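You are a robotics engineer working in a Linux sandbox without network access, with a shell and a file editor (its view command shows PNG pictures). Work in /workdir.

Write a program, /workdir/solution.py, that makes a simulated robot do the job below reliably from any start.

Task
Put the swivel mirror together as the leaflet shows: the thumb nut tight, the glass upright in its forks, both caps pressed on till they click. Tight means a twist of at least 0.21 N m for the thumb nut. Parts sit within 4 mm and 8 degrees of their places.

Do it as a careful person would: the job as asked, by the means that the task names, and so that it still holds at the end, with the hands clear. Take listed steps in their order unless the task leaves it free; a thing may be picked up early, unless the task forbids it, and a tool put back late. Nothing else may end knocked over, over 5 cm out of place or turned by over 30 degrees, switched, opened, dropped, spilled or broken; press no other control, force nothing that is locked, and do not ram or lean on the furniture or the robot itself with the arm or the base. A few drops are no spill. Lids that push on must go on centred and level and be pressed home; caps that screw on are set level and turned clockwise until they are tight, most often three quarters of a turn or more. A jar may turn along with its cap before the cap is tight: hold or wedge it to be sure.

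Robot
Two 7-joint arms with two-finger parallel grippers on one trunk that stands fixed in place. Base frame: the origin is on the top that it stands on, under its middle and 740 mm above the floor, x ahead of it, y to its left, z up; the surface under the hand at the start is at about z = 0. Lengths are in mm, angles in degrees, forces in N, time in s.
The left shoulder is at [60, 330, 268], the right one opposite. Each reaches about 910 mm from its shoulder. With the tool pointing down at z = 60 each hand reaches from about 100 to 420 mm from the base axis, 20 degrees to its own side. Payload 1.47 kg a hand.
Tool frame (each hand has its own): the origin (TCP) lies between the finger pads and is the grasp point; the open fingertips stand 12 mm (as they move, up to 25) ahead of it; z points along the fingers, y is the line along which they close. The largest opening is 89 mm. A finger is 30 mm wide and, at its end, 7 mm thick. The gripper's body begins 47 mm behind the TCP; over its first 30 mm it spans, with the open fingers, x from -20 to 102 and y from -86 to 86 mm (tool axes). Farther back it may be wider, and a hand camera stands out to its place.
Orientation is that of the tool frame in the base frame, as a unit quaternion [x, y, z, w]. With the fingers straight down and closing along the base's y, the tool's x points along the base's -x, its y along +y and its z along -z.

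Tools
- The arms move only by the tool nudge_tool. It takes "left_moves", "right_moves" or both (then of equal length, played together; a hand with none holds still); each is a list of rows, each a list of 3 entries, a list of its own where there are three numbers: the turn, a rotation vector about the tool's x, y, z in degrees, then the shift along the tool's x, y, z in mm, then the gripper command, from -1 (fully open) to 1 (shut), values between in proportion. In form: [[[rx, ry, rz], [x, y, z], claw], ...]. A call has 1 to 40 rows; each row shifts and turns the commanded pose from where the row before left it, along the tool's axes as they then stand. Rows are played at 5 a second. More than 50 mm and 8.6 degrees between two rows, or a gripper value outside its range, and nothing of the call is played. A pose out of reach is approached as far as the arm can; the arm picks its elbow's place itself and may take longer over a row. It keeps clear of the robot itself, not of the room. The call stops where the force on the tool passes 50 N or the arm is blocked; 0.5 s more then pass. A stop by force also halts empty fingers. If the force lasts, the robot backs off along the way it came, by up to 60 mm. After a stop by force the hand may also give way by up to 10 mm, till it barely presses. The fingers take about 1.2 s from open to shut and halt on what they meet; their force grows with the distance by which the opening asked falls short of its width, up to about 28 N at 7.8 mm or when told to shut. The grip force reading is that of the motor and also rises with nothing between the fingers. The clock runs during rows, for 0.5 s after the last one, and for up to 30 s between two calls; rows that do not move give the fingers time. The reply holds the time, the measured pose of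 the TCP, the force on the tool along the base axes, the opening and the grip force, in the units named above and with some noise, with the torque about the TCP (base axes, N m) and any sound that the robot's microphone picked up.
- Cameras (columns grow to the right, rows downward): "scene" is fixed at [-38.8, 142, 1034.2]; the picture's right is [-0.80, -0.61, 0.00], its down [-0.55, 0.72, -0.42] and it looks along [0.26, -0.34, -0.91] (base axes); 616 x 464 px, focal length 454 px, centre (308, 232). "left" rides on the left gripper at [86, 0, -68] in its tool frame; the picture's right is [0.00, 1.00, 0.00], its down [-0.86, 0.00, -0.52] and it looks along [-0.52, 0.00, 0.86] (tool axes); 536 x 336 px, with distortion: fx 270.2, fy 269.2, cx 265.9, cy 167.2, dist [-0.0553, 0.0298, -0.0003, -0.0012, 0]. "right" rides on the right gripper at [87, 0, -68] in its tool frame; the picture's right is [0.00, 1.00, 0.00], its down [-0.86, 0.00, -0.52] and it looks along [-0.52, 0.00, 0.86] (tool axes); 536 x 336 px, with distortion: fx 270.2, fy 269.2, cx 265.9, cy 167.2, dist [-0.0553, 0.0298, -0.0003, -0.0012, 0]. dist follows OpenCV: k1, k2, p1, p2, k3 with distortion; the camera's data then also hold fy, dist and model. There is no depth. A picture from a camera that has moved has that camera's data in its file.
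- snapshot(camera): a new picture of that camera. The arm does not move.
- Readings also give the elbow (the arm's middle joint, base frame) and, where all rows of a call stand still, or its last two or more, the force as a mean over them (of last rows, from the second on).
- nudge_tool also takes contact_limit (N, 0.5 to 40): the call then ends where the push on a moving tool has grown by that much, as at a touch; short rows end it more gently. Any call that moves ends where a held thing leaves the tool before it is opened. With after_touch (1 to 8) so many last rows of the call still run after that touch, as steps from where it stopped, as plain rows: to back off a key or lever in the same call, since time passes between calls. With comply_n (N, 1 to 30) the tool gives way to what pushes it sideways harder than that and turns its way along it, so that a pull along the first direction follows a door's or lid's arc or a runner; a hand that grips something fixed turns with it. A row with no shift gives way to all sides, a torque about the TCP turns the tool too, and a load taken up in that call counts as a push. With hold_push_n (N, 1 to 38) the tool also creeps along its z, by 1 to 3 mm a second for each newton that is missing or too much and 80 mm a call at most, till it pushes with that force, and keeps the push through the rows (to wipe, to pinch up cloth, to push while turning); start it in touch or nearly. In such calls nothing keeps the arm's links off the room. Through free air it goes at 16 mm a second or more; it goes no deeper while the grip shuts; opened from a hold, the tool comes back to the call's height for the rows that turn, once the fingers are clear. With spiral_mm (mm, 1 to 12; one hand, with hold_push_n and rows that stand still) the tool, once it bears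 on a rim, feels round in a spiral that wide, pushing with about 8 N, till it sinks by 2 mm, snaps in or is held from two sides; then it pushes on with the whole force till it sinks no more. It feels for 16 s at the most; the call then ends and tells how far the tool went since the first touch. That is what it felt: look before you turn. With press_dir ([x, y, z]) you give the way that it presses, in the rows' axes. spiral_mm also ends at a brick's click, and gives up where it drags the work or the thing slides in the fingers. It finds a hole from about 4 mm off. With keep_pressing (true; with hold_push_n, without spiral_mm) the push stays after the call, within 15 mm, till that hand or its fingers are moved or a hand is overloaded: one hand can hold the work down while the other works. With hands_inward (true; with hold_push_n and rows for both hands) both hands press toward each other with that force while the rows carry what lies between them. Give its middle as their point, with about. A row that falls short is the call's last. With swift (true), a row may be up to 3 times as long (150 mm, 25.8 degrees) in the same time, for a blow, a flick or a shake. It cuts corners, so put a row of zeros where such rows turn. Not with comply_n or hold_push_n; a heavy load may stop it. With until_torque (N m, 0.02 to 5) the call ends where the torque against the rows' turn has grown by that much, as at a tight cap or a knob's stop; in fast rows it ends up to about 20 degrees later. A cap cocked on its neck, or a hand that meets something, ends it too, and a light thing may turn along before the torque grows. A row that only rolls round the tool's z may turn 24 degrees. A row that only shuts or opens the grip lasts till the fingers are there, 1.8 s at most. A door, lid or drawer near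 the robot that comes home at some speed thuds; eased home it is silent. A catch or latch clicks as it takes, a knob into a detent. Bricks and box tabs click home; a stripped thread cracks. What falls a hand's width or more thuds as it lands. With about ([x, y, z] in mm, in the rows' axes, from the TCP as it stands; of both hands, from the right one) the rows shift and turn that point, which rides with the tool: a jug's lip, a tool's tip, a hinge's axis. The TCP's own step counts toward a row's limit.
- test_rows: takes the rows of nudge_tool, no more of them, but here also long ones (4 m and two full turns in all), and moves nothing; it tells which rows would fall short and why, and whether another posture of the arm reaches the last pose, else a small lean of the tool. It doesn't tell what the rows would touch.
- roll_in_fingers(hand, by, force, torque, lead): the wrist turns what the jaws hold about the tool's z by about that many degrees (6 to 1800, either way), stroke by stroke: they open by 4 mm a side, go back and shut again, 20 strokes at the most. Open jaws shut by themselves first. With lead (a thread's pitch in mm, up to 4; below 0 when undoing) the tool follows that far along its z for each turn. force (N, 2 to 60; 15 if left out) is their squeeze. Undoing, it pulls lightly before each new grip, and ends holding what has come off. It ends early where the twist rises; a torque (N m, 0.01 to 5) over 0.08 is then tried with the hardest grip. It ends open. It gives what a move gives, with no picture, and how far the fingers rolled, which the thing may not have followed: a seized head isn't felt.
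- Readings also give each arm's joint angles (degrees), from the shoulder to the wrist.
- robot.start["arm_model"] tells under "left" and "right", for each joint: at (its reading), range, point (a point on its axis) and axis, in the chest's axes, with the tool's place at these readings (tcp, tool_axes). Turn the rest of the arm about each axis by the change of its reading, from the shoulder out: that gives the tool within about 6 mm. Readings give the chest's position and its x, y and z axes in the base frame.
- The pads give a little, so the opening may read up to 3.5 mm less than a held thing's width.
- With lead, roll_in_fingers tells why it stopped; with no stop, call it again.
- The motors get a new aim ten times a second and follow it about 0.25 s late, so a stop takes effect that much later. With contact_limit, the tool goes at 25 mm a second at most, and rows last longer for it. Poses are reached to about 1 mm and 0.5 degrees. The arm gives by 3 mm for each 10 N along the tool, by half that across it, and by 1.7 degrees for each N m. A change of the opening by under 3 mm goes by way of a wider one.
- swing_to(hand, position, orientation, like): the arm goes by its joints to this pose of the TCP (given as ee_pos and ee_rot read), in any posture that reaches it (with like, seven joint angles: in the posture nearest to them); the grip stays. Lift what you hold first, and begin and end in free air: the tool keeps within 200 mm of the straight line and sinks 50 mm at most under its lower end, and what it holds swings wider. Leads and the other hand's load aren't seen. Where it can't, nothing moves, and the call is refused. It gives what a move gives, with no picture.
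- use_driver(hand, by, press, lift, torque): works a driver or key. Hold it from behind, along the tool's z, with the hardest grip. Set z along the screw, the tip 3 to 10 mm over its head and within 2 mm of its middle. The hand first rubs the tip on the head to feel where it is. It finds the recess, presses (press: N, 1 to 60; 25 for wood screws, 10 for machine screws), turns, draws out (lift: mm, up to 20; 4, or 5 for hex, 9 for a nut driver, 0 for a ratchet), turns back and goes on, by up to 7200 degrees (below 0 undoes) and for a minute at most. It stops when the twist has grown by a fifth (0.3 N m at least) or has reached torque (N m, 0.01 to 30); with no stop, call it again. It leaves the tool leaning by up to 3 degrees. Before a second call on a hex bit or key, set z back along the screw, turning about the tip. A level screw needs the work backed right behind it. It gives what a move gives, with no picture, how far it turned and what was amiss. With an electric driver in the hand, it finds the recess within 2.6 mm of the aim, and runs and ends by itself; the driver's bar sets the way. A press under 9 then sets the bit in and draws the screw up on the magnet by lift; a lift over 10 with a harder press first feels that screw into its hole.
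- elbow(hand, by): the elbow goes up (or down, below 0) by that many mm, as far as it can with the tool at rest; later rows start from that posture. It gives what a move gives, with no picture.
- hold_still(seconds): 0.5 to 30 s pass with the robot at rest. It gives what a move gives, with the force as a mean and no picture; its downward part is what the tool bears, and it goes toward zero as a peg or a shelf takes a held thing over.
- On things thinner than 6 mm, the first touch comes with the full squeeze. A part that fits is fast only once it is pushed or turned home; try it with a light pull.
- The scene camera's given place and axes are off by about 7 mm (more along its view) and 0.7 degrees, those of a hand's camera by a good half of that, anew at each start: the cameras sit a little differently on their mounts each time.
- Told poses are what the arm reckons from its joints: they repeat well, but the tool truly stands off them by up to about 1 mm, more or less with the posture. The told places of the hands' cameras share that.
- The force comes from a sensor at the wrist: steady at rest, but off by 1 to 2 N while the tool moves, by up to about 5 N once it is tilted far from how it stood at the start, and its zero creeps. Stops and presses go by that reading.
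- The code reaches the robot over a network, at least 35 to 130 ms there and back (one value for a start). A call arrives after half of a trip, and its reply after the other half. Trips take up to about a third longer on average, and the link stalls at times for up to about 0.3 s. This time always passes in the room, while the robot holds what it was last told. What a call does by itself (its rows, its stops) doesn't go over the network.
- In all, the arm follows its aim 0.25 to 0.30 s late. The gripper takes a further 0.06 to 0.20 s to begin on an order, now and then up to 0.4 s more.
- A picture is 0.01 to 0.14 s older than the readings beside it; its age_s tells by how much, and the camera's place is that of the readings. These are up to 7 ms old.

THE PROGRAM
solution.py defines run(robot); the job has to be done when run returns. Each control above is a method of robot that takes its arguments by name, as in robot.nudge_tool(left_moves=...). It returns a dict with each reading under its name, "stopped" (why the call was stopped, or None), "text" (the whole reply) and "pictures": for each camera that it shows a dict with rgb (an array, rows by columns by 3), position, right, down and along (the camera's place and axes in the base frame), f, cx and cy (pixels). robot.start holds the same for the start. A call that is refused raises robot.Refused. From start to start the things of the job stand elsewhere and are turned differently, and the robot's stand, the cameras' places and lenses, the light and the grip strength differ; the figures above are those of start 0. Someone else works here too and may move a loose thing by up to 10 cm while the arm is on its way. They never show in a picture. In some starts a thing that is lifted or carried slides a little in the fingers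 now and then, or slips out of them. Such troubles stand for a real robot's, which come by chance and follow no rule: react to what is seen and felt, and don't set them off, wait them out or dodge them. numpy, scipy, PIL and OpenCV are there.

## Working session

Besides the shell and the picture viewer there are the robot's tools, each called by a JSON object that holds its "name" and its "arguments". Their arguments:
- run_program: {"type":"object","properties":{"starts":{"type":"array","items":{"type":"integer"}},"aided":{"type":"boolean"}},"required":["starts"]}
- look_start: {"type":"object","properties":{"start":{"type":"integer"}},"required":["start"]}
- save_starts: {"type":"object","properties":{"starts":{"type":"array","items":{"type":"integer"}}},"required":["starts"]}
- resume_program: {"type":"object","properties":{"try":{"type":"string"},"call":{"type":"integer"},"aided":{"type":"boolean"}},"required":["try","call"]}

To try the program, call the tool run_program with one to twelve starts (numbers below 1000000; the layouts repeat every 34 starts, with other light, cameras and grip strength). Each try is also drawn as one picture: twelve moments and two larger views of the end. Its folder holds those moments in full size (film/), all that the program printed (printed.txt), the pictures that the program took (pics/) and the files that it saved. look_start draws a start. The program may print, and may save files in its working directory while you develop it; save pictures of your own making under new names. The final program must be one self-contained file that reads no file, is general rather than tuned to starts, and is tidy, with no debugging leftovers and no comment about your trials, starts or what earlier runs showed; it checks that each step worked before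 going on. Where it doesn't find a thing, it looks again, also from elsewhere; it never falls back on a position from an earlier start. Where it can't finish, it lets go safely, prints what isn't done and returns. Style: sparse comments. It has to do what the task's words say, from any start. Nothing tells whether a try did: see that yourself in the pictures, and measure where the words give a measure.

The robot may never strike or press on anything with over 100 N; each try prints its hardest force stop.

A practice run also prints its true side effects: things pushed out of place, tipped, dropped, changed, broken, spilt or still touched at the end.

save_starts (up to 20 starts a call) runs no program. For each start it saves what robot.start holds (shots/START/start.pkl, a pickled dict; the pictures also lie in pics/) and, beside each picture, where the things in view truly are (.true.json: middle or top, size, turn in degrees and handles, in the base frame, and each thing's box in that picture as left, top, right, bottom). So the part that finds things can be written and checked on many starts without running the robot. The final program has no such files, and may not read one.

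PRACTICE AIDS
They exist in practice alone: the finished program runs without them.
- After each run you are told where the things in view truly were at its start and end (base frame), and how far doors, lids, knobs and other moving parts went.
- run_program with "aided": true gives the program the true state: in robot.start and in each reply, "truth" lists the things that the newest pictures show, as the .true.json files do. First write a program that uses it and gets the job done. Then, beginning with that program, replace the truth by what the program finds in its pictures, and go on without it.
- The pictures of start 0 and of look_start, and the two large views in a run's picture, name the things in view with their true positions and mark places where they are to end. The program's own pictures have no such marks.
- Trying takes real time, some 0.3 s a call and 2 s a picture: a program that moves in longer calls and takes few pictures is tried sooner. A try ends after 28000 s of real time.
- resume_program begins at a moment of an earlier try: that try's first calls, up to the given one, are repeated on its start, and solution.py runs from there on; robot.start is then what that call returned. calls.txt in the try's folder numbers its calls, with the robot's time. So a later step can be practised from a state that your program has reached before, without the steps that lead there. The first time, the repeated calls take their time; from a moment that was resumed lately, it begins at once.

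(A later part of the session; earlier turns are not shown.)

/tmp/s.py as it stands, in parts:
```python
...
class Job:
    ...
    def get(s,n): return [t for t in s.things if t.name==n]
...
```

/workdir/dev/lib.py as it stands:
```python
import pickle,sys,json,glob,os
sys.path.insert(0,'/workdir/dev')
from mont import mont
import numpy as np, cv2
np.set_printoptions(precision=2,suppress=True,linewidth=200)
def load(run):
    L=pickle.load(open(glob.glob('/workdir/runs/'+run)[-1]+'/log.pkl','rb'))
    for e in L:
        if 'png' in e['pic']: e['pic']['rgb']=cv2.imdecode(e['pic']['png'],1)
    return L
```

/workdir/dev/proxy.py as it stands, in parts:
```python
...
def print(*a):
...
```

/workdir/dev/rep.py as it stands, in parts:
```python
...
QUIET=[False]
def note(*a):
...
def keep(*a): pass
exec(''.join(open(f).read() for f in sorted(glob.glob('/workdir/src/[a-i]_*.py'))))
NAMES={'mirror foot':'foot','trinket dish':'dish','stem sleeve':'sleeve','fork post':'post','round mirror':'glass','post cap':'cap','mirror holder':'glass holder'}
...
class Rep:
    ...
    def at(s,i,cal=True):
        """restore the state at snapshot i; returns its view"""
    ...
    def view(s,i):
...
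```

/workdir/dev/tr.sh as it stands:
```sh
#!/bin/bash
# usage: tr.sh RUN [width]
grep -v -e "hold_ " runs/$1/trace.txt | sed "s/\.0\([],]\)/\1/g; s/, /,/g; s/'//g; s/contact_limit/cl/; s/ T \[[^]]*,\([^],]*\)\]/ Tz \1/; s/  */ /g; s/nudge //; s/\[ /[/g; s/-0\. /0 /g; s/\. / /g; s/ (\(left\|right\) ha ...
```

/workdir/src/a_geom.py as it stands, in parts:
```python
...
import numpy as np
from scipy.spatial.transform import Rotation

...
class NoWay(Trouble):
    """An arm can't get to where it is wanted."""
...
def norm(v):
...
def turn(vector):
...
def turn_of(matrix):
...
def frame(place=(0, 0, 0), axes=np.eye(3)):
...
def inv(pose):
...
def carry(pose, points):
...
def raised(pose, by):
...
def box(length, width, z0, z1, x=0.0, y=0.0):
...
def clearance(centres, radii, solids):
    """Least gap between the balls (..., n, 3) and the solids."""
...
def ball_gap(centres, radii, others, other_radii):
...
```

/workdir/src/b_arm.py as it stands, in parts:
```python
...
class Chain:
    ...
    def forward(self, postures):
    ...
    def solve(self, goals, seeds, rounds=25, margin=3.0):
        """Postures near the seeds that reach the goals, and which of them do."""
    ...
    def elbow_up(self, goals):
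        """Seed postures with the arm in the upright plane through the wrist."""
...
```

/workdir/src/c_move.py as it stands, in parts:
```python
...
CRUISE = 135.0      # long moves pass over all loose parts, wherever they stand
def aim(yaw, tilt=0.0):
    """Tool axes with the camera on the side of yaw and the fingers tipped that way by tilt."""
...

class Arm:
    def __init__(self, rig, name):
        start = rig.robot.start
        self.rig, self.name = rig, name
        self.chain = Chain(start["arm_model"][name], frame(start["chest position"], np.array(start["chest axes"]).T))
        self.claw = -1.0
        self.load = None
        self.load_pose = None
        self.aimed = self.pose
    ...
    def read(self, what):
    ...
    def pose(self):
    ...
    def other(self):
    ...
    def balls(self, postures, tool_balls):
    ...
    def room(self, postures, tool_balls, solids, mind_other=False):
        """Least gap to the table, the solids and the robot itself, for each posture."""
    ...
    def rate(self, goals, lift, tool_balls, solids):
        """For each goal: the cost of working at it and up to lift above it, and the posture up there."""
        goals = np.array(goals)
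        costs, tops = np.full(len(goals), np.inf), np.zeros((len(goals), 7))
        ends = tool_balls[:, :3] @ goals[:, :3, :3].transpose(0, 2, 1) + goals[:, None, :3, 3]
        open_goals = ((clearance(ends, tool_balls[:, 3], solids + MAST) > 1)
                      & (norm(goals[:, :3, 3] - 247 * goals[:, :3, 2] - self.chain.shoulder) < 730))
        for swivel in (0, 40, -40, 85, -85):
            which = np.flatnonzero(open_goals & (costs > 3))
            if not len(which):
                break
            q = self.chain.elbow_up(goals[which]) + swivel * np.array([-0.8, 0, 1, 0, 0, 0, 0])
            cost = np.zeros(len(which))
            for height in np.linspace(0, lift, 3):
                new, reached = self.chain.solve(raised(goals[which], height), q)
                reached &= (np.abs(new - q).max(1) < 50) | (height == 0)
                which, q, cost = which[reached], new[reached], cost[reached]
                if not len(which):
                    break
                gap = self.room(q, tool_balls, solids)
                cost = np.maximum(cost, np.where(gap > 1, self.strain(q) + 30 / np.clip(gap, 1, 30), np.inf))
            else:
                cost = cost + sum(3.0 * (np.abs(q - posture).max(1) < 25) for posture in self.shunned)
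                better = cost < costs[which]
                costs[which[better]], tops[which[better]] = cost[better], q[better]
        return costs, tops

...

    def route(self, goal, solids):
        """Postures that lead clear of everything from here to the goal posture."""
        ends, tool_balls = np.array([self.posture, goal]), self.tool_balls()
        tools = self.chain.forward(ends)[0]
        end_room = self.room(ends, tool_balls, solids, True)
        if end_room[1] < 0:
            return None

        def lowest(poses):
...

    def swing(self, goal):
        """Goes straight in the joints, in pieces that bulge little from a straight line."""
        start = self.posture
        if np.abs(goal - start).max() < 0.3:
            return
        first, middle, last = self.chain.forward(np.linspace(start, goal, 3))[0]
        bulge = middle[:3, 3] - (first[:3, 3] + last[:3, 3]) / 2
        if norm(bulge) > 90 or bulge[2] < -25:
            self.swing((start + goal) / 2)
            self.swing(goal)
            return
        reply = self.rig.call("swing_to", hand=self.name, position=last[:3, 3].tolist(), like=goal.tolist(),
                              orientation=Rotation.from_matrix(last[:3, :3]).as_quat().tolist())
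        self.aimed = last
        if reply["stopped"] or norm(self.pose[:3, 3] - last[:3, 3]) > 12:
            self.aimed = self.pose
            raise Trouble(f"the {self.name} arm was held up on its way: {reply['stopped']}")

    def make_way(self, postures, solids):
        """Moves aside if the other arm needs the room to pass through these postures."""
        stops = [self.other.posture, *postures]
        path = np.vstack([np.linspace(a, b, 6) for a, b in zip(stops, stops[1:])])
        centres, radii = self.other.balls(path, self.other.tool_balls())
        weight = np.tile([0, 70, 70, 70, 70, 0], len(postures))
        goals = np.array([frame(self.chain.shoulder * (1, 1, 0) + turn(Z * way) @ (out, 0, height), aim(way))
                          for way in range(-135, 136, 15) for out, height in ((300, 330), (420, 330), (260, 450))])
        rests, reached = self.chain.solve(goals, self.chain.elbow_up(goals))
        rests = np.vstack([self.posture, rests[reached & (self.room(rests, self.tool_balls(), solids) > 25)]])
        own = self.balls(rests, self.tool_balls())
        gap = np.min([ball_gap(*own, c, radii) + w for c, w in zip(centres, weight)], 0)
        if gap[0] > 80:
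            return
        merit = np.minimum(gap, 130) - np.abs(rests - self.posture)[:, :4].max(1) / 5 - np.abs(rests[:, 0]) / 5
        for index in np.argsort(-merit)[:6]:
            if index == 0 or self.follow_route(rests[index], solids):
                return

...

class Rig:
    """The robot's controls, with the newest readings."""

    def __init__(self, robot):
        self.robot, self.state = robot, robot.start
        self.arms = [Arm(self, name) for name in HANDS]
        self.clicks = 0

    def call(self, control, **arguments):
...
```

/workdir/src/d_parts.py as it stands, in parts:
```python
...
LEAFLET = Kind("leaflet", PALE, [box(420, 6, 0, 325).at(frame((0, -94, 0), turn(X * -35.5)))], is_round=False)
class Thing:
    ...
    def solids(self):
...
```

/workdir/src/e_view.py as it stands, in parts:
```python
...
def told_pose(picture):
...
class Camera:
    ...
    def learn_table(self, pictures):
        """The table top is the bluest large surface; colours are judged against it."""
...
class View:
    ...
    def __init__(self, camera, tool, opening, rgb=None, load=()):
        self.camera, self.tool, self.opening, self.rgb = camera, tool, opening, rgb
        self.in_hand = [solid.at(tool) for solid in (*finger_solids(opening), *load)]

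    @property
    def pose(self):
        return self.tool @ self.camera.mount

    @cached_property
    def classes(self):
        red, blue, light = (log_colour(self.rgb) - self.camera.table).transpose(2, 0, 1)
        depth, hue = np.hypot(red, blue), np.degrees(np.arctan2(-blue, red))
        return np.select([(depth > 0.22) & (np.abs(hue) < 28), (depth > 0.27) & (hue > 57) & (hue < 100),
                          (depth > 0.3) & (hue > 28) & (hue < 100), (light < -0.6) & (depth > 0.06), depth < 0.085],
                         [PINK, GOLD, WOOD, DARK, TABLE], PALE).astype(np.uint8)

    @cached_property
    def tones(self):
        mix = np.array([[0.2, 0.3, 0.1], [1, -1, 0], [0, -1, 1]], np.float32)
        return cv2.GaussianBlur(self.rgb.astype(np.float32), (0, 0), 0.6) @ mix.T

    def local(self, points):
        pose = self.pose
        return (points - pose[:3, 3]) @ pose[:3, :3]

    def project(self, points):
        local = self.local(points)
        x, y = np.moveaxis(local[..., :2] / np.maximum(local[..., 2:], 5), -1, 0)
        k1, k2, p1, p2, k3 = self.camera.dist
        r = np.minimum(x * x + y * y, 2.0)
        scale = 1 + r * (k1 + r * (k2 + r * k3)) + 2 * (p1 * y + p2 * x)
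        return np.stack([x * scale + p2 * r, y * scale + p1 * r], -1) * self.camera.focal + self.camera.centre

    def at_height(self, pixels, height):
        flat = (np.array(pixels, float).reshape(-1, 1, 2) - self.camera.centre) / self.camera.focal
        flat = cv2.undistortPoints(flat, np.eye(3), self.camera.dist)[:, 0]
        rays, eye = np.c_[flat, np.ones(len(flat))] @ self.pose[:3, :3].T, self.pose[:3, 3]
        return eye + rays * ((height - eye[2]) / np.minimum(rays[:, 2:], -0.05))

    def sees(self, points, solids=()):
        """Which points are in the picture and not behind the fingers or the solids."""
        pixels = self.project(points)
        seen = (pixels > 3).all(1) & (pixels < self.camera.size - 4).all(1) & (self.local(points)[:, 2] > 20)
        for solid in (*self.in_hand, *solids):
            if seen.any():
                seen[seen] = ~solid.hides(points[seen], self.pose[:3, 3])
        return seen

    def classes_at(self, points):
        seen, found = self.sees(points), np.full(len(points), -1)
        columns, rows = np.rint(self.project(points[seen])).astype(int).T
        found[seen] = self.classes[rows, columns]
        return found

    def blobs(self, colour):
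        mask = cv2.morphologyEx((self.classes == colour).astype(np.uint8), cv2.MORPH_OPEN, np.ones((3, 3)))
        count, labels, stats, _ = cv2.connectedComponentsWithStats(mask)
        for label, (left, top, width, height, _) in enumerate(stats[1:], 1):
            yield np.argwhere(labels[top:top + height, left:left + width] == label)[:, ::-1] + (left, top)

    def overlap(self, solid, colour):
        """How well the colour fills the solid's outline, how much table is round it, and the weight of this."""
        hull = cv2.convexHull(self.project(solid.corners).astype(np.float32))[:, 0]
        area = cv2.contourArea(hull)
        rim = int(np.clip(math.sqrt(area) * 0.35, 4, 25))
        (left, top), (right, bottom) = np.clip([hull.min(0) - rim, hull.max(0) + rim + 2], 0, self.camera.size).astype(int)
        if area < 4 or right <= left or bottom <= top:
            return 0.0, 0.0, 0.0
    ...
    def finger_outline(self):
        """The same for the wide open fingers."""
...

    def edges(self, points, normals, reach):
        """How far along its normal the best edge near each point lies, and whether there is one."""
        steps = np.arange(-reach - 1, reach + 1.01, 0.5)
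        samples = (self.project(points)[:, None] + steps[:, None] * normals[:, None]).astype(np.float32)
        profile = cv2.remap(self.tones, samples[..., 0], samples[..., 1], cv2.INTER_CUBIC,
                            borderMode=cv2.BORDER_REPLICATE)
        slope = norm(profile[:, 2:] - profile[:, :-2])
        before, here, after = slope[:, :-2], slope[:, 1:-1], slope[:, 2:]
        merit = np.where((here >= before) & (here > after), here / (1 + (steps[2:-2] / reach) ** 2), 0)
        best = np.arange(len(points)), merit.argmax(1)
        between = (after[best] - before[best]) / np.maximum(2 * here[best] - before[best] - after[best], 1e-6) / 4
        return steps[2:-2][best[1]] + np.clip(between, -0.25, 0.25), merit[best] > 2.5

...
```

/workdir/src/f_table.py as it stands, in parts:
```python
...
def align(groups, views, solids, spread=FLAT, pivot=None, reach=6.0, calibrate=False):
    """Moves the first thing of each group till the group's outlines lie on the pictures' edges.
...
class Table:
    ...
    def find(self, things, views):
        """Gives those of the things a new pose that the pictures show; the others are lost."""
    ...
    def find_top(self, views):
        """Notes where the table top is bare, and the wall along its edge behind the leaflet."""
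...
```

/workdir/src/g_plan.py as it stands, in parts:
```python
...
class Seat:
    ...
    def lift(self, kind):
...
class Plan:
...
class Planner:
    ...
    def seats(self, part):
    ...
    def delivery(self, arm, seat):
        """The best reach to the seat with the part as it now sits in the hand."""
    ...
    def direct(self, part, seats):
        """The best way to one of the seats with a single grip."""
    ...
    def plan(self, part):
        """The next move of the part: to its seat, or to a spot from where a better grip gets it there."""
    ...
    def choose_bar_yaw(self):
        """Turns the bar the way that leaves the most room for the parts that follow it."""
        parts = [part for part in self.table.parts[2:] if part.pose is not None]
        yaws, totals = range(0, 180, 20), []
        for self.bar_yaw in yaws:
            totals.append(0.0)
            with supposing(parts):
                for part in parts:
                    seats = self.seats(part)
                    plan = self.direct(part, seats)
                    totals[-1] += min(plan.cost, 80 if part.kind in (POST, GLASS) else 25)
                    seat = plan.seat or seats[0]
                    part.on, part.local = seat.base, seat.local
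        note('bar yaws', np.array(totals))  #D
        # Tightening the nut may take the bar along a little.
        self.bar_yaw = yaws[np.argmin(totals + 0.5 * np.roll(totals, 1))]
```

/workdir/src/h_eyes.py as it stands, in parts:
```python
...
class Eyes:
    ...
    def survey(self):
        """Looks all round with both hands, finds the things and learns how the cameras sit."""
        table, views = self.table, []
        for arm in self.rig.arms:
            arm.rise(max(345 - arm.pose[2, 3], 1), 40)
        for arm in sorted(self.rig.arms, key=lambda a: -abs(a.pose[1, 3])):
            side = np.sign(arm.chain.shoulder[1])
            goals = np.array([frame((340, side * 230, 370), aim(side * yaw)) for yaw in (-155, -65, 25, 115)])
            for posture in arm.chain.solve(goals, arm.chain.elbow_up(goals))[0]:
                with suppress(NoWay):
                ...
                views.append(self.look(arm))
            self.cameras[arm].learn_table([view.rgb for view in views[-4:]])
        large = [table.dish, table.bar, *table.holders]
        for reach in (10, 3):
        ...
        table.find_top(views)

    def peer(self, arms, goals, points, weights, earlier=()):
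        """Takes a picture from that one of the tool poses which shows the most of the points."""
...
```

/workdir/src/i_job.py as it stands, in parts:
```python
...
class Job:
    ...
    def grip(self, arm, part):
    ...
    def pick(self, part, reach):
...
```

View /workdir/view/m.png

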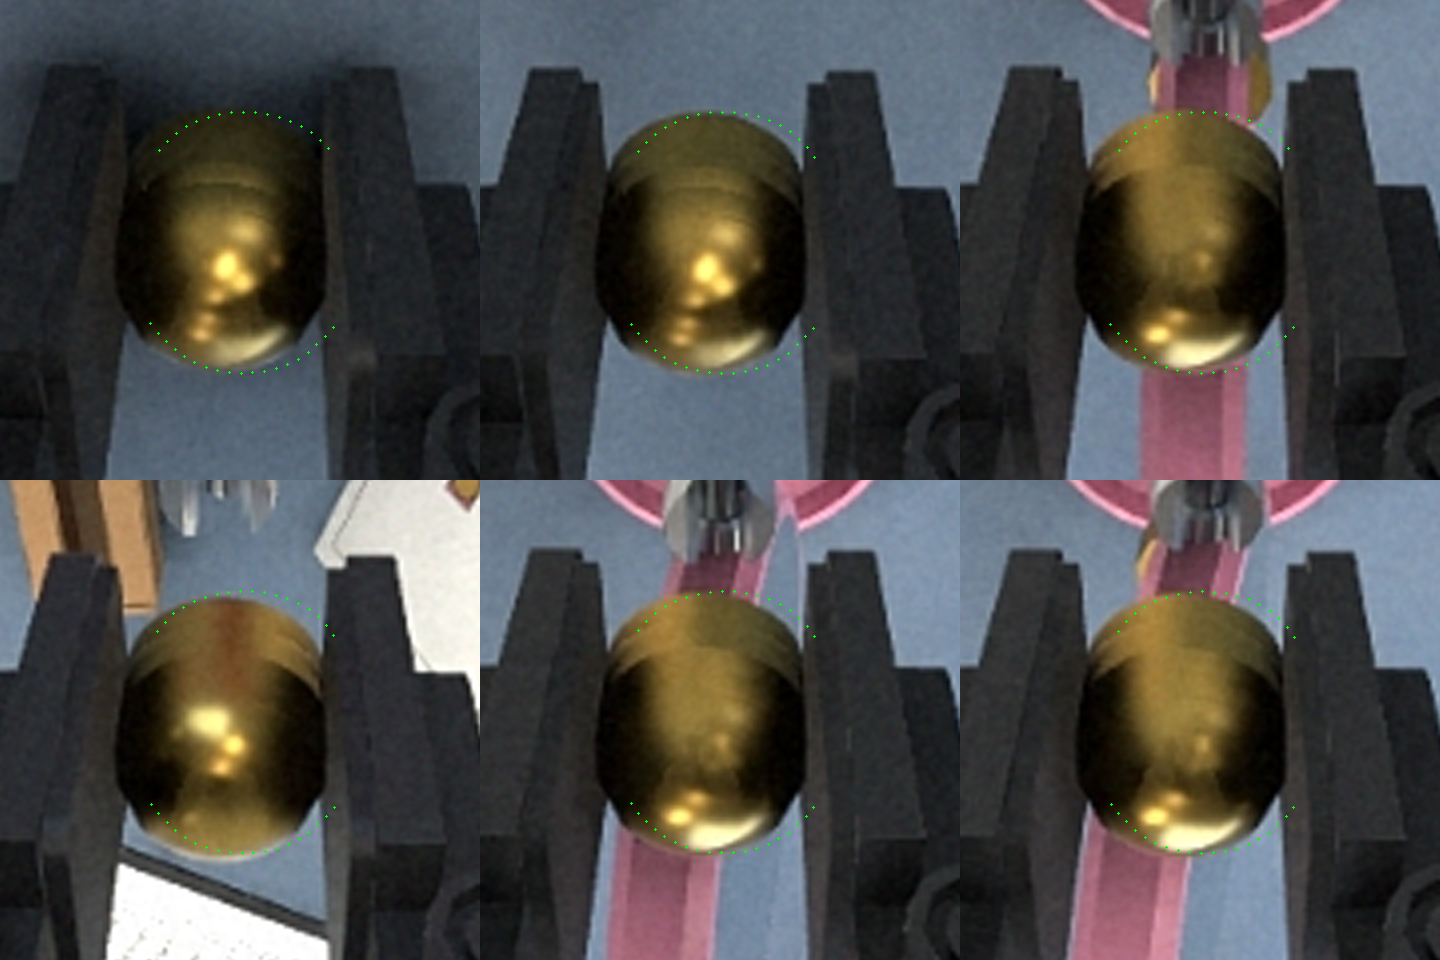

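```bash
cd /workdir && cat > dev/ed.py <<'EOF'
def sub(path, old, new, count=1):
    import glob; path=glob.glob('/workdir/src/'+path+'_*.py')[0] if len(path)==1 else path
    s=open(path).read(); assert old in s, (path, old); open(path,'w').write(s.replace(old,new,count))
def between(path, a, b, new):
    import glob; path=glob.glob('/workdir/src/'+path+'_*.py')[0] if len(path)==1 else path
    s=open(path).read(); i=s.index(a); k=s.index(b,i) if b else len(s); open(path,'w').write(s[:i]+new+s[k:])
EOF
cd dev && python3 - <<'EOF'
from ed import *
sub('e','''    def edges(self''','''    def finger_shift(self, brightest):
        """Roughly how far the camera sits from where it is thought to, going by the dark fingers."""
        points, normals = self.finger_outline()
        shifts = np.array(list(product(np.arange(-13, 13.1, 0.65), np.arange(-13, 13.1, 0.65), np.arange(-15, 15.1))))
        pixels = self.project(points - (shifts @ self.pose[:3, :3].T)[:, None])
        outside, inside = (np.clip(np.rint(pixels + normals * by), 0, self.camera.size - 1).astype(int).T for by in (2, -2))
        light = np.log(brightest.max(2) + 12.0)
        contrast = np.clip(light[outside[1], outside[0]] - light[inside[1], inside[0]], 0, 0.7)
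        return shifts[contrast.sum(0).argmax()]

    def edges(self''')
between('h','''            self.cameras[arm].learn_table''','''    def peer(''','''        self.calibrate(views)
        table.find_top(views)

    def calibrate(self, views):
        table = self.table
        for camera in self.cameras.values():
            own = [view for view in views if view.camera is camera]
            camera.learn_table([view.rgb for view in own])
            camera.mount = camera.mount @ frame(own[0].finger_shift(np.max([view.rgb for view in own], 0)))
        large = [table.dish, table.bar, *table.holders]
        for things, reach in (large, 10), (large, 5), ([t for t in table.things if t.on is None], 3):
            table.find(things, views)
            marks = [thing for thing in things if not thing.lost and thing.kind is not LEAFLET]
            quality = align([[thing] for thing in marks], views, table.solids(*marks) + self.rig.body,
                            (10, 10, 0, 0, 0, 5), reach=reach, calibrate=True)
            note('calibrated', quality, *[np.r_[d[:3, 3], turn_of(d[:3, :3])] for d in (inv(c.told) @ c.mount for c in self.cameras.values())])  #D

''')
EOF
cd .. && cat > dev/t10.py <<'EOF'
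from rep import *
import rep
rep.note=lambda *a: print('   ',*[f'{x:.2f}' if isinstance(x,float) else x for x in a]) if a[0]=='calibrated' else None
for run in sys.argv[1:]:
  for d in sorted(glob.glob('runs/'+run)):
    r=Rep(d[5:]); V=[]; t0=time.time()
    for e in [e for e in r.L[1:] if e['cam']!='scene'][:8]:
        a=r.arms[e['cam']]; r.rig.state=e['read']; c=r.eyes.cameras[a]
        V.append(r.eyes.view(a,frame(a.pose[:3,3],(told_pose(e['pic'])@inv(c.told))[:3,:3]),e['pic']['rgb'])); V[-1].e=e
    if len(V)<8: continue
    print(d); r.eyes.calibrate(V); o=[]
    for t in r.tb.things:
        T=[x for v in V for x in v.e['truth'] or [] if NAMES.get(x['name'],x['name'])==t.name]
        if t.on is None: o.append(t.name[:4]+(' LOST' if t.lost else ' %.1f'%min([norm(t.pose[:2,3]-x['centre'][:2]) for x in T] or [-1])))
    print('   ',*o,'t%.0f'%(time.time()-t0),flush=True)
EOF
export OMP_NUM_THREADS=1; (python3 dev/t10.py "007_*" > /tmp/a.txt &  python3 dev/t10.py "014_*"; wait); awk 'NR%5!=2 && NR%5!=3' /tmp/a.txt
```

```text
runs/014_start102
    calibrated 0.95 [-0.5   2.34 -6.62 -0.11  0.24  0.1 ] [ 1.2  -4.75  2.24 -0.08  0.17 -0.1 ]
    calibrated 0.95 [-0.49  2.34 -6.62 -0.11  0.24  0.1 ] [ 1.19 -4.75  2.25 -0.08  0.18 -0.1 ]
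    calibrated 0.95 [-0.52  2.33 -6.62 -0.11  0.24  0.08] [ 1.22 -4.76  2.26 -0.09  0.17 -0.1 ]
    foot 0.5 post 0.2 glas 0.6 leaf 3.3 dish 0.1 slee 0.1 cros 0.4 thum 0.6 cap 1.3 cap 0.3 t7
runs/014_start103
    calibrated 0.92 [ 1.33 -4.39 -1.25 -0.03  0.55  0.26] [ 2.09 -0.34  6.93  0.03  0.12 -0.05]
    calibrated 0.92 [ 1.33 -4.4  -1.27 -0.03  0.55  0.27] [ 2.08 -0.34  6.94  0.03  0.13 -0.05]
    calibrated 0.92 [ 1.28 -4.46 -1.24 -0.07  0.55  0.21] [ 2.1  -0.36  6.96  0.02  0.13 -0.03]
    foot 0.7 post -1.0 glas 1.2 leaf 4.2 dish 0.3 slee 0.4 cros 0.5 thum 0.6 cap 0.4 cap 1.1 t7
runs/014_start104
    calibrated 0.94 [ 3.81  5.72  1.47 -0.09 -0.07 -0.41] [-2.03 -1.84  8.21 -0.47 -0.04  0.25]
    calibrated 0.94 [ 3.83  5.71  1.47 -0.09 -0.07 -0.4 ] [-2.04 -1.84  8.21 -0.47 -0.04  0.25]
    calibrated 0.94 [ 3.79  5.71  1.47 -0.09 -0.06 -0.42] [-1.95 -1.82  8.2  -0.47 -0.07  0.29]
    foot 1.1 post 0.9 glas 0.1 leaf 1.2 dish 1.2 slee 1.0 cros 0.6 thum 0.3 cap 0.7 cap 1.2 t6
runs/014_start105
    calibrated 0.91 [ 7.99 -0.06 -8.18  0.57  0.51  0.09] [-3.37  3.41  0.55  0.04  0.1   0.02]
    calibrated 0.91 [ 7.98 -0.06 -8.17  0.58  0.52  0.09] [-3.36  3.41  0.54  0.04  0.1   0.02]
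    calibrated 0.91 [ 7.99 -0.07 -8.16  0.57  0.52  0.09] [-3.32  3.36  0.56  0.01  0.08  0.03]
    foot 0.6 post 0.4 glas 0.2 leaf 1.1 dish 0.1 slee 0.5 cros 1.0 thum 0.4 cap 0.5 cap 0.9 t6
runs/014_start106
    calibrated 0.91 [ 0.27  2.57 -4.74 -0.23  0.21  0.17] [ 0.94 -1.01  7.14 -0.17  0.06 -0.  ]
    calibrated 0.91 [ 0.26  2.58 -4.74 -0.23  0.22  0.17] [ 0.94 -0.99  7.14 -0.16  0.06  0.  ]
    calibrated 0.91 [ 0.3   2.59 -4.76 -0.22  0.2   0.16] [ 0.98 -1.02  7.15 -0.18  0.05  0.01]
    foot 1.6 post 1.7 glas 1.7 leaf 6.1 dish 1.2 slee 1.6 cros 0.9 thum 1.3 cap 1.9 cap 2.7 t6
runs/014_start107
    calibrated 0.93 [-0.18 -2.04 -9.96  0.5   0.14  0.12] [ 1.26  0.99  3.75 -0.02 -0.24 -0.11]
    calibrated 0.93 [-0.17 -2.04 -9.95  0.5   0.14  0.13] [ 1.26  0.99  3.75 -0.02 -0.24 -0.11]
    calibrated 0.94 [-0.13 -2.04 -9.97  0.5   0.13  0.14] [ 1.39  1.03  3.66  0.01 -0.28 -0.07]
    foot 0.8 post 1.0 glas 0.8 leaf 0.9 dish 0.7 slee 0.9 cros 1.3 thum 0.7 cap 0.6 cap 1.0 t6
runs/007_start0
    calibrated 0.93 [ 1.67  1.43 -1.72  0.07  0.05  0.04] [-0.12  0.34  3.88 -0.46  0.3   0.37]
    foot 1.6 post 0.8 glas 0.7 leaf 0.6 dish 1.0 slee 1.4 cros 0.8 thum 0.2 cap 0.9 cap 1.3 t7
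runs/007_start1
    calibrated 0.92 [ 0.35  0.44  5.23 -0.01 -0.14 -0.09] [ 2.47 -0.2   6.24  0.18  0.24  0.34]
    foot 0.8 post 0.3 glas 0.5 leaf 4.5 dish 0.7 slee 0.6 cros 1.1 thum 0.3 cap 0.8 cap 0.6 t6
runs/007_start11
    calibrated 0.95 [-1.18  1.53  0.19  0.22  0.05  0.15] [-0.59  4.36  7.43 -0.17  0.69 -0.04]
    foot 0.3 post 1.0 glas 1.4 leaf 5.0 dish 0.9 slee 0.7 cros 0.6 thum 0.7 cap 0.3 cap 1.1 t6
runs/007_start15
    calibrated 0.87 [-1.42  1.46 -3.47 -0.21  0.15 -0.43] [-0.04 -5.34  2.93 -0.32  0.16 -0.22]
    foot 1.4 post 1.7 glas 1.5 leaf 3.2 dish 0.3 slee 0.6 cros 0.6 thum 0.4 cap 0.7 cap 1.2 t7
runs/007_start20
    calibrated 0.94 [-0.9   3.43 -8.64 -0.14  0.37  0.23] [ 2.5  -1.02  6.91  0.01  0.27  0.16]
    foot 0.6 post 0.1 glas 0.4 leaf 5.2 dish 0.1 slee 0.4 cros 1.1 thum 0.5 cap 0.4 cap 0.7 t6
runs/007_start25
    calibrated 0.92 [ 1.2  -4.54  3.86 -0.39  0.54 -0.42] [ 3.77 -0.48 -0.66 -0.23  0.17 -0.11]
    foot 1.2 post -1.0 glas -1.0 leaf 5.0 dish 1.4 slee 0.6 cros 1.2 thum 1.4 cap 0.1 cap 2.5 t7
runs/007_start27
    calibrated 0.92 [-2.19 -2.9   5.21  0.16  0.03 -0.09] [-2.32  1.41 -5.25 -0.35 -0.41  0.6 ]
    foot 0.9 post 0.6 glas 0.4 leaf 3.7 dish 1.2 slee 0.2 cros 0.7 thum 1.0 cap 0.5 cap 0.5 t6
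runs/007_start28
    calibrated 0.94 [-1.19  0.74  3.04 -0.02  0.26 -0.04] [ 1.55 -4.43  5.95 -0.48  0.18 -0.16]
    foot 0.4 post 0.3 glas 0.2 leaf 9.6 dish 0.5 slee 0.5 cros 0.3 thum 0.7 cap 1.0 cap 1.0 t6
runs/007_start33
    calibrated 0.94 [-3.44  3.05  1.8  -0.13  0.    0.33] [-2.11 -5.99  0.86 -0.22 -0.17 -0.07]
    foot 1.1 post 1.4 glas 1.2 leaf 5.5 dish 1.1 slee 1.4 cros 1.4 thum 1.7 cap 2.5 cap 3.5 t6
runs/007_start4
    calibrated 0.93 [ 1.19 -3.28 -4.08  0.03 -0.32  0.38] [ 0.23  1.61 -0.11 -0.34  0.21 -0.31]
    foot 0.5 post 0.9 glas 0.9 leaf 4.1 dish 0.8 slee 0.4 cros 0.4 thum 0.1 cap 1.0 cap 1.5 t6
runs/007_start9
    calibrated 0.94 [ 3.8  -1.01  0.83  0.08  0.15 -0.08] [-0.88 -0.53  7.94 -0.05  0.63 -0.3 ]
    foot 0.9 post 1.1 glas 0.8 leaf 0.9 dish 2.2 slee 1.2 cros 0.7 thum 1.2 cap 1.0 cap 1.0 t6
```

```bash
cd /workdir && for s in 102 103; do dev/tr.sh 014_start$s 420 | grep -B5 -A3 REFUSED | sed 's/\([0-9]\.[0-9][0-9]\)[0-9]*/\1/g'; done; dev/tr.sh 014_start106 200 | grep -A22 "PLAN thumb" | grep -e swing -e PLAN -e PRINT | head -24;  dev/tr.sh 014_start104 200 | tail -12; cat runs/014_*/trace.txt | grep -o "dq [0-9]*" | sort | uniq -c | sort -k3 -n | tr '\n' ';'
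```

```text
 gauge dish q 1.00 shift [-0.34 0 0 ] -0.00
#61 92/164 r back_out/rise/line [228.2,186.1,94.6] F [0.5,-0.2,-0.1] Tz -0.01 op 23.50 
#63 SNAP 16 right persist/fit/pick/look
 gauge dish q 1.00 shift [0.07 0 -0.15] -0.08
 gauge dish q 1.00 shift [0.01 0 0 ] -0.00
#64 swing_to REFUSED it found no way there; nothing moved {hand: right,position: [227.92,186.63,329.99],like: [58.30,-12.71,12.56,130.79,27.22,22.24,-32.74],orientation: [0.70,0.61,0.26,-0.23]}
PRINT swing_to was refused: it found no way there; nothing moved
#65 96/173 swing r travel/follow_route/swing dq 1 q [10,-4,66,136,60,8,-62] [227.7,186.9,219.5] F [0.2,0.1,-0.2] Tz -0.03 op 23.50 
#66 99/180 swing r travel/follow_route/swing dq 1 q [64,-51,-42,158,10,72,-103] [206.7,-143.5,219.7] F [0.5,-0.2,-0.7] Tz -0.06 op 23.50 
#40 54/101 l back_out/rise/line [252.2,-137.8,94.1] F [-0.4,-0.3,0.9] Tz 0.06 op 22.90 
#42 SNAP 12 left persist/fit/pick/look
 gauge dish q 0.99 shift [-0.26 0 0.37] 0.27
 gauge dish q 0.99 shift [-0.09 0 0 ] 0.00
#43 57/110 swing l travel/follow_route/swing dq 17 q [39,-2,39,148,46,-11,-34] [252,-138.5,179.7] F [-0.1,-0.6,0.2] Tz 0.03 op 22.90 
#44 swing_to REFUSED it found no way there; nothing moved {hand: left,position: [464.94,-97.84,188.60],like: [56.18,9.58,-9.67,133.77,-0.83,-5.41,3.12],orientation: [0.86,-0.35,0.33,0.13]}
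PRINT swing_to was refused: it found no way there; nothing moved
#45 61/119 swing r make_way/follow_route/swing dq 1 q [16,-36,0,111,0,104,0] [310.9,-262.5,450] F [0,-0.2,0.1] Tz 0.01 op 88.80 
#46 63/124 swing l travel/follow_route/swing dq 1 q [-12,17,56,133,-8,-2,-14] [466.5,-96.2,188.4] F [-0.4,-0.7,0.6] Tz 0.07 op 22.90 
PLAN thumb nut right 15.21 tilt -15.00 seat [70 -150 0.]
#138 232/476 swing l follow_route/swing/swing dq 2 q [66,-11,10,62,-1,99,40] [150.2,-66,663.7] F [0.3,0.4,-0.2] Tz 0 op 33.70 
#139 235/481 swing l follow_route/swing/swing dq 97 q [7,-33,-77,48,96,166,-15] [-51.4,391.3,719.3] F [0.5,0.6,-0.3] Tz -0.01 op 33.70 
#140 237/484 swing l swing/swing/swing dq 0 q [38,-33,-58,64,73,151,-12] [97.8,383.6,727.8] F [0.7,0,-0.6] Tz -0.02 op 33.70 
#141 239/486 swing l swing/swing/swing dq 1 q [70,-34,-38,80,48,136,-8] [140.4,228.1,667.2] F [0.5,-0.4,-0.6] Tz -0.04 op 33.70 
#142 242/490 swing l follow_route/swing/swing dq 5 q [130,-36,3,112,2,104,-2] [-123.4,146.2,449.6] F [0,0.1,-0.2] Tz -0.01 op 33.70 
#143 242/491 swing l make_way/follow_route/swing dq 5 q [130,-36,3,112,2,104,-2] [-123.5,146.2,449.5] F [0,0.2,-0.2] Tz -0.01 op 33.70 
#144 245/493 swing r follow_route/swing/swing dq 9 q [12,-3,28,115,2,75,12] [386.3,-51.8,247.8] F [-0.5,0.3,0] Tz 0.04 op 48.80 
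#145 246/496 swing r follow_route/swing/swing dq 3 q [54,7,41,117,2,71,25] [8.7,91.7,179.1] F [-0.6,-0.1,0.2] Tz 0.05 op 48.80 
#146 248/498 swing r travel/follow_route/swing dq 1 q [59,16,37,123,-4,58,28] [9.5,93.4,91.2] F [-0.3,0.4,0.7] Tz 0.05 op 48.80 
PLAN thumb nut left 3.06 tilt 0.00 seat [314.59 -275.36 119.78]
#169 276/546 swing r make_way/follow_route/swing dq 2 q [58,-36,1,111,1,104,-1] [189.6,-104.7,450.4] F [-0.7,-0.3,-0.4] Tz 0.03 op 40.00 
PRINT the left arm has no clear way
PLAN thumb nut left 3.06 tilt 0.00 seat [314.59 -275.36 119.78]
#171 278/550 swing r make_way/follow_route/swing dq 2 q [58,-36,1,111,1,104,-1] [189.5,-104.6,450.3] F [-0.5,0.1,0.1] Tz 0.03 op 40.00 
PRINT the left arm has no clear way
PLAN thumb nut left 3.11 tilt 0.00 seat [314.59 -275.36 119.78]
#173 280/553 swing r make_way/follow_route/swing dq 2 q [58,-36,1,111,1,104,-1] [189.5,-104.6,450.3] F [-0.5,0.1,0] Tz 0.03 op 40.00 
PRINT the left arm has no clear way
PLAN thumb nut left 3.11 tilt 0.00 seat [314.59 -275.36 119.78]
#175 283/557 swing r make_way/follow_route/swing dq 2 q [58,-36,1,111,1,104,-1] [189.5,-104.6,450.3] F [-0.1,0.1,0.1] Tz 0.03 op 40.00 
PRINT the left arm has no clear way
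PLAN thumb nut left 3.16 tilt 0.00 seat [314.59 -275.36 119.78]
#177 285/561 swing r make_way/follow_route/swing dq 2 q [58,-36,1,111,1,104,-1] [189.5,-104.6,450.3] F [-0.4,0.2,0] Tz 0.03 op 40.00 
PLAN cap left 4.52 tilt 0.00 seat [419.12 195.77 199.93]
#1075 1268/2878 l reach_for/open_to/stay [484.4,59.6,265.4] F [0.2,-0.7,-0.3] Tz 0 op 42.90 
PRINT the left arm has no clear way
PLAN cap left 4.54 tilt 0.00 seat [419.12 195.77 199.93]
#1076 1271/2882 l reach_for/open_to/stay [484.4,59.6,265.4] F [0.2,-0.7,-0.3] Tz 0 op 42.90 
PRINT the left arm has no clear way
PLAN cap left 4.57 tilt 0.00 seat [419.12 195.77 199.93]
#1077 1273/2886 l reach_for/open_to/stay [484.4,59.6,265.4] F [0.1,-0.6,-0.4] Tz 0 op 42.90 
PRINT the left arm has no clear way
#1078 1275/2890 swing l withdraw/follow_route/swing dq 1 q [57,6,-26,95,2,80,-32] [484.4,59.4,325] F [0.1,-0.5,-0.3] Tz 0.01 op 42.90 
PRINT Not done: fit the cap; set the glass upright
real 2890.18
     81 dq 0;    129 dq 1;     55 dq 2;     18 dq 3;     11 dq 4;      6 dq 5;      5 dq 6;      4 dq 7;      1 dq 8;      6 dq 9;      1 dq 10;      2 dq 11;      2 dq 14;      1 dq 15;      1 dq 17;      1 dq 18;      1 dq 97;
```

```bash
cd /workdir/dev && python3 - <<'EOF'
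from ed import *
sub('e','np.arange(-15, 15.1))))','np.arange(-21, 21.1))))')
sub('e','''        shifts = np.array(list(product(np.arange(-13, 13.1, 0.65), np.arange(-13, 13.1, 0.65), np.arange(-21, 21.1))))
''','''        across = np.arange(-13, 13.1, 0.65)
        shifts = np.array(list(product(across, across, np.arange(-21, 21.1, 1.5))))
''')
sub('h','(large, 10), (large, 5), ([t for t in table.things if t.on is None], 3)','(large, 10), ([t for t in table.things if t.on is None], 4)')
sub('a','from scipy.spatial','from scipy.sparse.csgraph import dijkstra\nfrom scipy.spatial')
between('c','    def route(','    def swing(','''    @cached_property
    def stations(self):
        """Easy postures all round the shoulder, with the tool pointing down."""
        goals = np.array([frame(self.chain.shoulder * (1, 1, 0) + turn(Z * way) @ (out, 0, height), aim(way))
                          for way in range(-135, 136, 15) for out in (260, 350, 450) for height in (240, 350, 470)])
        postures, reached = self.chain.solve(goals, self.chain.elbow_up(goals))
        return postures[reached]

    def route(self, goal, solids, mind_other=True):
        """Postures from the present one to the goal, with clear ways between them; None if there are none."""
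        ends, tool_balls = np.array([self.posture, goal]), self.tool_balls()
        tools = self.chain.forward(ends)[0]
        end_room = self.room(ends, tool_balls, solids, mind_other)
        if end_room[1] < 0:
            return None

        def lowest(poses):
            return (poses[:, 2, :3] @ tool_balls[:, :3].T - tool_balls[:, 3]).min(1) + poses[:, 2, 3]

        def clear(postures):
            poses = self.chain.forward(postures)[0]
            away = poses[:, None, :3, 3] - tools[:, :3, 3]
            floor = np.minimum(CRUISE, (lowest(tools) - 40 + norm(away[..., :2])).min(1))
            wanted = np.minimum(18, (np.minimum(end_room - 1, end_room * 0.7) + norm(away) * 0.07).min(1))
            return (lowest(poses) > floor) & (self.room(postures, tool_balls, solids, mind_other) > wanted)

        lifted = np.array([raised(tool, by) for by in (50, 100, 160, 250) for tool in tools])
        lifts, reached = self.chain.solve(lifted, np.tile(ends, (4, 1)))
        stops = np.vstack([lifts[reached], self.stations + np.eye(7)[6] * ends[:, 6].mean()])
        stops = np.vstack([ends, stops[clear(stops)]])
        lengths = 12 + norm((stops[:, None] - stops) * (1, 1, 0.8, 0.8, 0.4, 0.4, 0.1))
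        checked = set()
        for _ in range(600):
            before = dijkstra(lengths, indices=0, return_predecessors=True)[1]
            path = [1]
            while path[0] > 0:
                path.insert(0, before[path[0]])
            if path[0] < 0:
                return None
            for a, b in zip(path, path[1:]):
                if (a, b) not in checked and not clear(sweep(stops[[a, b]], 1.5)).all():
                    lengths[a, b] = lengths[b, a] = np.inf
                    # Ways like the blocked one are likely blocked too.
                    lengths[a] += norm(stops - stops[b]) < 40
                    lengths[:, b] += norm(stops - stops[a]) < 40
                    break
                checked.add((a, b))
            else:
                return stops[path]
        return None

''')
between('c','    def make_way(','class Rig','''    def make_way(self, route, solids):
        """Moves aside if the other arm needs the room for its route."""
        centres, radii = self.other.balls(sweep(route, 6), self.other.tool_balls())
        rests = self.stations[self.chain.forward(self.stations)[0][:, 2, 3] > 300]
        rests = np.vstack([self.posture, rests[self.room(rests, self.tool_balls(), solids) > 25]])
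        own, own_radii = self.balls(rests, self.tool_balls())
        gaps = np.min([ball_gap(own[:, 1:], own_radii[1:], at, radii) for at in centres], 0)
        merits = (np.minimum(gaps, 50) * 3 + np.minimum(gaps, 110) + 30 * (np.arange(len(rests)) == 0)
                  - np.abs(rests - self.posture)[:, :4].max(1) / 5 - np.abs(rests[:, 0] + 15) / 4)
        for index in np.argsort(-merits)[:5]:
            aside = self.route(rests[index], solids) if index else []
            if aside is not None:
                self.follow(aside)
                return

    def follow(self, route):
        for posture in route[1:]:
            self.swing(posture)
            if np.abs(self.posture - posture).max() > 30:
                raise NoWay(f"the {self.name} arm took another posture")

    def travel(self, goal, solids, sink=0.0):
        """Goes to the posture, with room to sink that far from it."""
        below = self.chain.solve(raised(self.chain.forward(goal)[0], -sink), goal)[0]
        self.shunned.append(goal)
        route = self.route(goal, solids, False)
        if route is not None:
            self.other.make_way(np.vstack([route, below]), solids)
            route = self.route(goal, solids)
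        if route is None:
            raise NoWay(f"the {self.name} arm has no clear way")
        self.follow(route)
        self.shunned.pop()


''')
sub('c','''class Arm:''','''def sweep(stops, step):
    """Postures along the straight ways between the stops."""
    return np.vstack([np.linspace(a, b, int(np.abs(b - a).max() / step) + 2) for a, b in zip(stops, stops[1:])])


class Arm:''')
sub('c','''                cost = cost + sum(3.0''','''                cost = cost + np.maximum(0, 4 - norm((goals[which, :3, 3] - self.other.chain.shoulder)[:, :2]) / 70)
                cost = cost + sum(3.0''')
EOF
cd .. && cat > dev/t11.py <<'EOF'
# kinematic dry run of all travels
from rep import *
import rep, re
rep.QUIET[0]=True
def layouts():
    out={}
    for l in open('dev/starts.txt'):
        if l.startswith('=='): cur=out.setdefault(int(l.split()[1]),[]); continue
        m=re.match(r'\s+([a-z ]+) (\[.*?\]) (\[.*?\]) (-?\d+)',l)
        if m: c=eval(m[2]); cur.append((NAMES.get(m[1],m[1]),frame((c[0],c[1],0),turn(Z*int(m[4])))))
    for cur in out.values():
        P=[p for n,p in cur if n=='post']
        if len(P)==2: cur.append(('post holder',frame((P[0]+P[1])[:3,3]/2,P[0][:3,:3])))
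        cur+=[('glass holder',p) for n,p in cur if n=='glass']
    return out
class Fake(R):
    def __init__(s,st): s.start=st; s.s=dict(st); s.n=0; s.path=0; s.maxq1=0
    def set(s,arm,q):
        T=arm.chain.forward(q)[0][0]; s.s=dict(s.s); s.s.update({arm.name+'_joint angles':q,arm.name+'_ee_pos':T[:3,3],arm.name+'_ee_rot':Rotation.from_matrix(T[:3,:3]).as_quat()}); return s.s
    def swing_to(s,hand,like,**k): s.n+=1; s.maxq1=max(s.maxq1,abs(like[0])); return s.set(s.arms[hand],np.array(like))
def setup(s,LY,jit=0):
    f=Fake(pickle.load(open(f'shots/{s%34}/start.pkl','rb'))); j=Job(f); tb=j.table; f.arms={a.name:a for a in j.rig.arms}
    for n,p in LY[s%34]:
        t=next((t for t in tb.things if t.name==n and t.on is None and t.pose is None),None)
        if t: t.pose=p; t.lost=False
    rg=np.random.default_rng(s)
    if s>=34:
        for t in rg.choice([tb.foot,tb.foot,tb.dish,tb.sleeve,tb.bar,tb.nut,*tb.caps],2,replace=False):
            for k in range(50):
                if t.pose is None: break
                p=frame(turn(Z*rg.uniform(0,360))@X*rg.uniform(50,100))@t.pose
                if clearance(np.vstack([carry(p,x.corners*k) for x in t.kind.solids for k in (1,.7,.4,0)]),0,tb.solids(t)+j.rig.body)>15: t.pose=p; break
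    ax=tb.leaflet.pose[:3,:3]; tb.wall=[box(4000,600,0,1500,y=(tb.leaflet.solids[0].corners@ax[:,1]).max()+340).at(frame(axes=ax))]
    tb.spots=np.array(list(product(range(50,600,20),range(-450,450,20),[0.])))
    for a in j.rig.arms:
        sd=np.sign(a.chain.shoulder[1]); g=frame((340,sd*230,370),aim(sd*115))[None]; j.rig.state=f.set(a,a.chain.solve(g,a.chain.elbow_up(g))[0][0])
    return f,j
if __name__=='__main__':
  LY=layouts()
  for s in eval(sys.argv[1]):
    f,j=setup(s,LY); tb=j.table; pl=j.planner; o=[]; t0=time.time()
    for part in tb.parts:
        if part is tb.bar and part.pose is not None: pl.choose_bar_yaw()
        seat=pl.seats(part)[0]
        for a in j.rig.arms: a.shunned.clear()
        for k in range(5 if part.pose is not None else 0):
            p=pl.plan(part)
            if not p.pick: o.append(part.name[:4]+':NONE'+str(part.pose[:2,3])); break
            seat=p.seat; a=p.pick.arm; sv=part.on,part.local
            o.append(part.name[:4]+':%s%.0f/%.0f'%(a.name[0],np.degrees(np.arcsin(p.pick.grip[2,0])),p.cost))
            try:
                w='pick'; f.s[a.name+'_opening']=part.kind.width+20; a.travel(p.pick.posture,tb.solids(),60)
                f.s[a.name+'_opening']=part.kind.width; a.load,a.load_pose=part,inv(p.pick.grip); part.on=part.local=None
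                w='place'; a.travel(pl.delivery(a,seat).posture,tb.solids(),seat.lift(part.kind)); a.load=None
            except Trouble as e: o.append('FAIL-'+w); a.load=None; part.on,part.local=sv; continue
            if seat.base is not None: break
            o.append('relay'+str(seat.pose[:2,3])); part.on,part.local=None,seat.local
        seat=seat if seat.base else pl.seats(part)[0]
        part.on,part.local=seat.base,seat.local
    print(s,*[x for x in o if not re.search(r'[lr](-?0|42)/[2-7]$',x)],'n',f.n,'q1 %.0f'%f.maxq1,'t%.0f'%(time.time()-t0),flush=True)
EOF
export OMP_NUM_THREADS=1; (timeout 570 python3 dev/t11.py "range(17,34)" > /tmp/a.txt 2>&1 &  timeout 570 python3 dev/t11.py "range(17)"; wait); cat /tmp/a.txt
```

```text
0 post:r-15/5 cap:l15/8 n 42 q1 105 t38
1 FAIL-pick thum:r-15/16 relay[290. -30.] post:l15/4 cap:r55/18 relay[450.  70.] n 55 q1 135 t46
2 n 39 q1 135 t33
3 post:r-15/5 n 50 q1 105 t34
4 post:r30/7 post:r30/6 cap:r-32/18 relay[410. -10.] n 35 q1 89 t58
5 cros:l-15/7 n 35 q1 70 t23
17 cros:r15/6 FAIL-pick cros:r15/7 FAIL-pick cros:r15/7 FAIL-pick FAIL-pick FAIL-pick FAIL-pick FAIL-pick FAIL-pick FAIL-pick FAIL-pick FAIL-pick FAIL-pick FAIL-pick FAIL-pick FAIL-pick FAIL-pick FAIL-pick FAIL-pick FAIL-pick FAIL-pick FAIL-pick FAIL-pick FAIL-pick FAIL-pick FAIL-pick FAIL-pick FAIL-pick FAIL-pick FAIL-pick FAIL-pick FAIL-pick FAIL-pick FAIL-pick n 15 q1 135 t142
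18 post:r15/4 post:r15/4 n 40 q1 70 t20
19 thum:l42/18 relay[ 330. -130.] n 39 q1 77 t21
20 thum:l-32/18 relay[ 310. -150.] n 51 q1 135 t45
21 slee:l-15/6 n 33 q1 65 t18
22 cros:r15/7 n 37 q1 77 t32
23 n 37 q1 78 t27
24 n 39 q1 135 t19
25 glas:l15/3 cap:r55/20 relay[ 590. -310.] n 50 q1 77 t19
26 post:r15/4 cap:r15/5 n 37 q1 71 t5
27 n 47 q1 135 t28
28 cap:r15/6 n 34 q1 92 t16
29 post:r15/4 cap:r30/16 relay[ 470. -450.] n 38 q1 85 t29
30 glas:r15/4 cap:r30/16 relay[350. 170.] FAIL-pick FAIL-pick FAIL-pick FAIL-pick n 40 q1 60 t26
31 post:l15/5 post:r15/4 n 45 q1 105 t33
32 n 46 q1 105 t26
33 post:r15/4 n 45 q1 105 t33Traceback (most recent call last):
  File "/workdir/dev/t11.py", line 43, in <module>
    if part is tb.bar and part.pose is not None: pl.choose_bar_yaw()
                                                 ~~~~~~~~~~~~~~~~~^^
  File "<string>", line 1194, in choose_bar_yaw
  File "<string>", line 1165, in direct
  File "<string>", line 1146, in places
  File "<string>", line 1056, in pose
ValueError: matmul: Input operand 0 does not have enough dimensions (has 0, gufunc core with signature (n?,k),(k,m?)->(n?,m?) requires 1)
```

```bash
cd /workdir/dev && python3 - <<'EOF'
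from ed import *
sub('g','''        parts = [part for part in self.table.parts[2:] if part.pose is not None]
''','''        parts = self.table.parts[2:]
''')
sub('g','''                    plan = self.direct(part, seats)
                    totals''','''                    plan = Plan() if part.pose is None else self.direct(part, seats)
                    totals''')
sub('/workdir/dev/t11.py',"except Trouble as e: o.append('FAIL-'+w);","except Trouble as e:\n                if len(sys.argv)>2: g=a.shunned[-1]; E=np.array([a.posture,g]); print(part.name,w,a.name,'from',a.posture.round(),a.pose[:3,3].round(),'to',g.round(),a.chain.forward(g)[0][0,:3,3].round(),'other',a.other.posture.round(),'room',a.room(E,a.tool_balls(),tb.solids()),a.room(E,a.tool_balls(),tb.solids(),True),'\\n',a.route(g,tb.solids(),False)); sys.exit()\n                o.append('FAIL-'+w);")
EOF
cd ..; export OMP_NUM_THREADS=1; python3 dev/t11.py "[17]" v & python3 dev/t11.py "[30]" v; python3 dev/t11.py "[1]" v; wait
```

```text
cap pick right from [ 60.  23.   0. 130.   0.  -3.  -0.] [349. 169.  70.] to [ 60.  30.   0. 101.  -0.  50.  -0.] [350. 170.  87.] other [ 20. -34.  -0. 124.  -0.  90. 135.] room [25.48 24.57] [25.48 -5.27] 
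 [[ 59.7   23.34   0.21 129.87   0.17  -3.2   -0.32]
 [ 59.89  29.79   0.   100.6   -0.    49.62  -0.12]]
cross bar pick right from [135. -42.   0. 132.   0.  90.  -0.] [-124. -146.  350.] to [ 66.  21.  -0. 119.  -0.  25.   1.] [297. 190.  90.] other [74. 23. -0. 90.  0. 67. -1.] room [60.05 50.21] [ 57.72 -72.57] 
 None
sleeve pick left from [ 56.  10.  -9. 133.  -1.  -5.   3.] [466. -98. 188.] to [ 81.  21.   0. 109.  -0.  50.   5.] [ 145. -207.  114.] other [ 45.   1.   0.  75.  -0. 104.  -0.] room [43.06 28.56] [18.88 28.56] 
 [[ 55.52   9.77  -9.08 133.39  -0.98  -5.02   3.16]
 [ 81.02  14.7    0.   100.76  -0.    64.54   5.03]
 [ 81.02  21.36   0.   108.67  -0.    49.97   5.03]]
```

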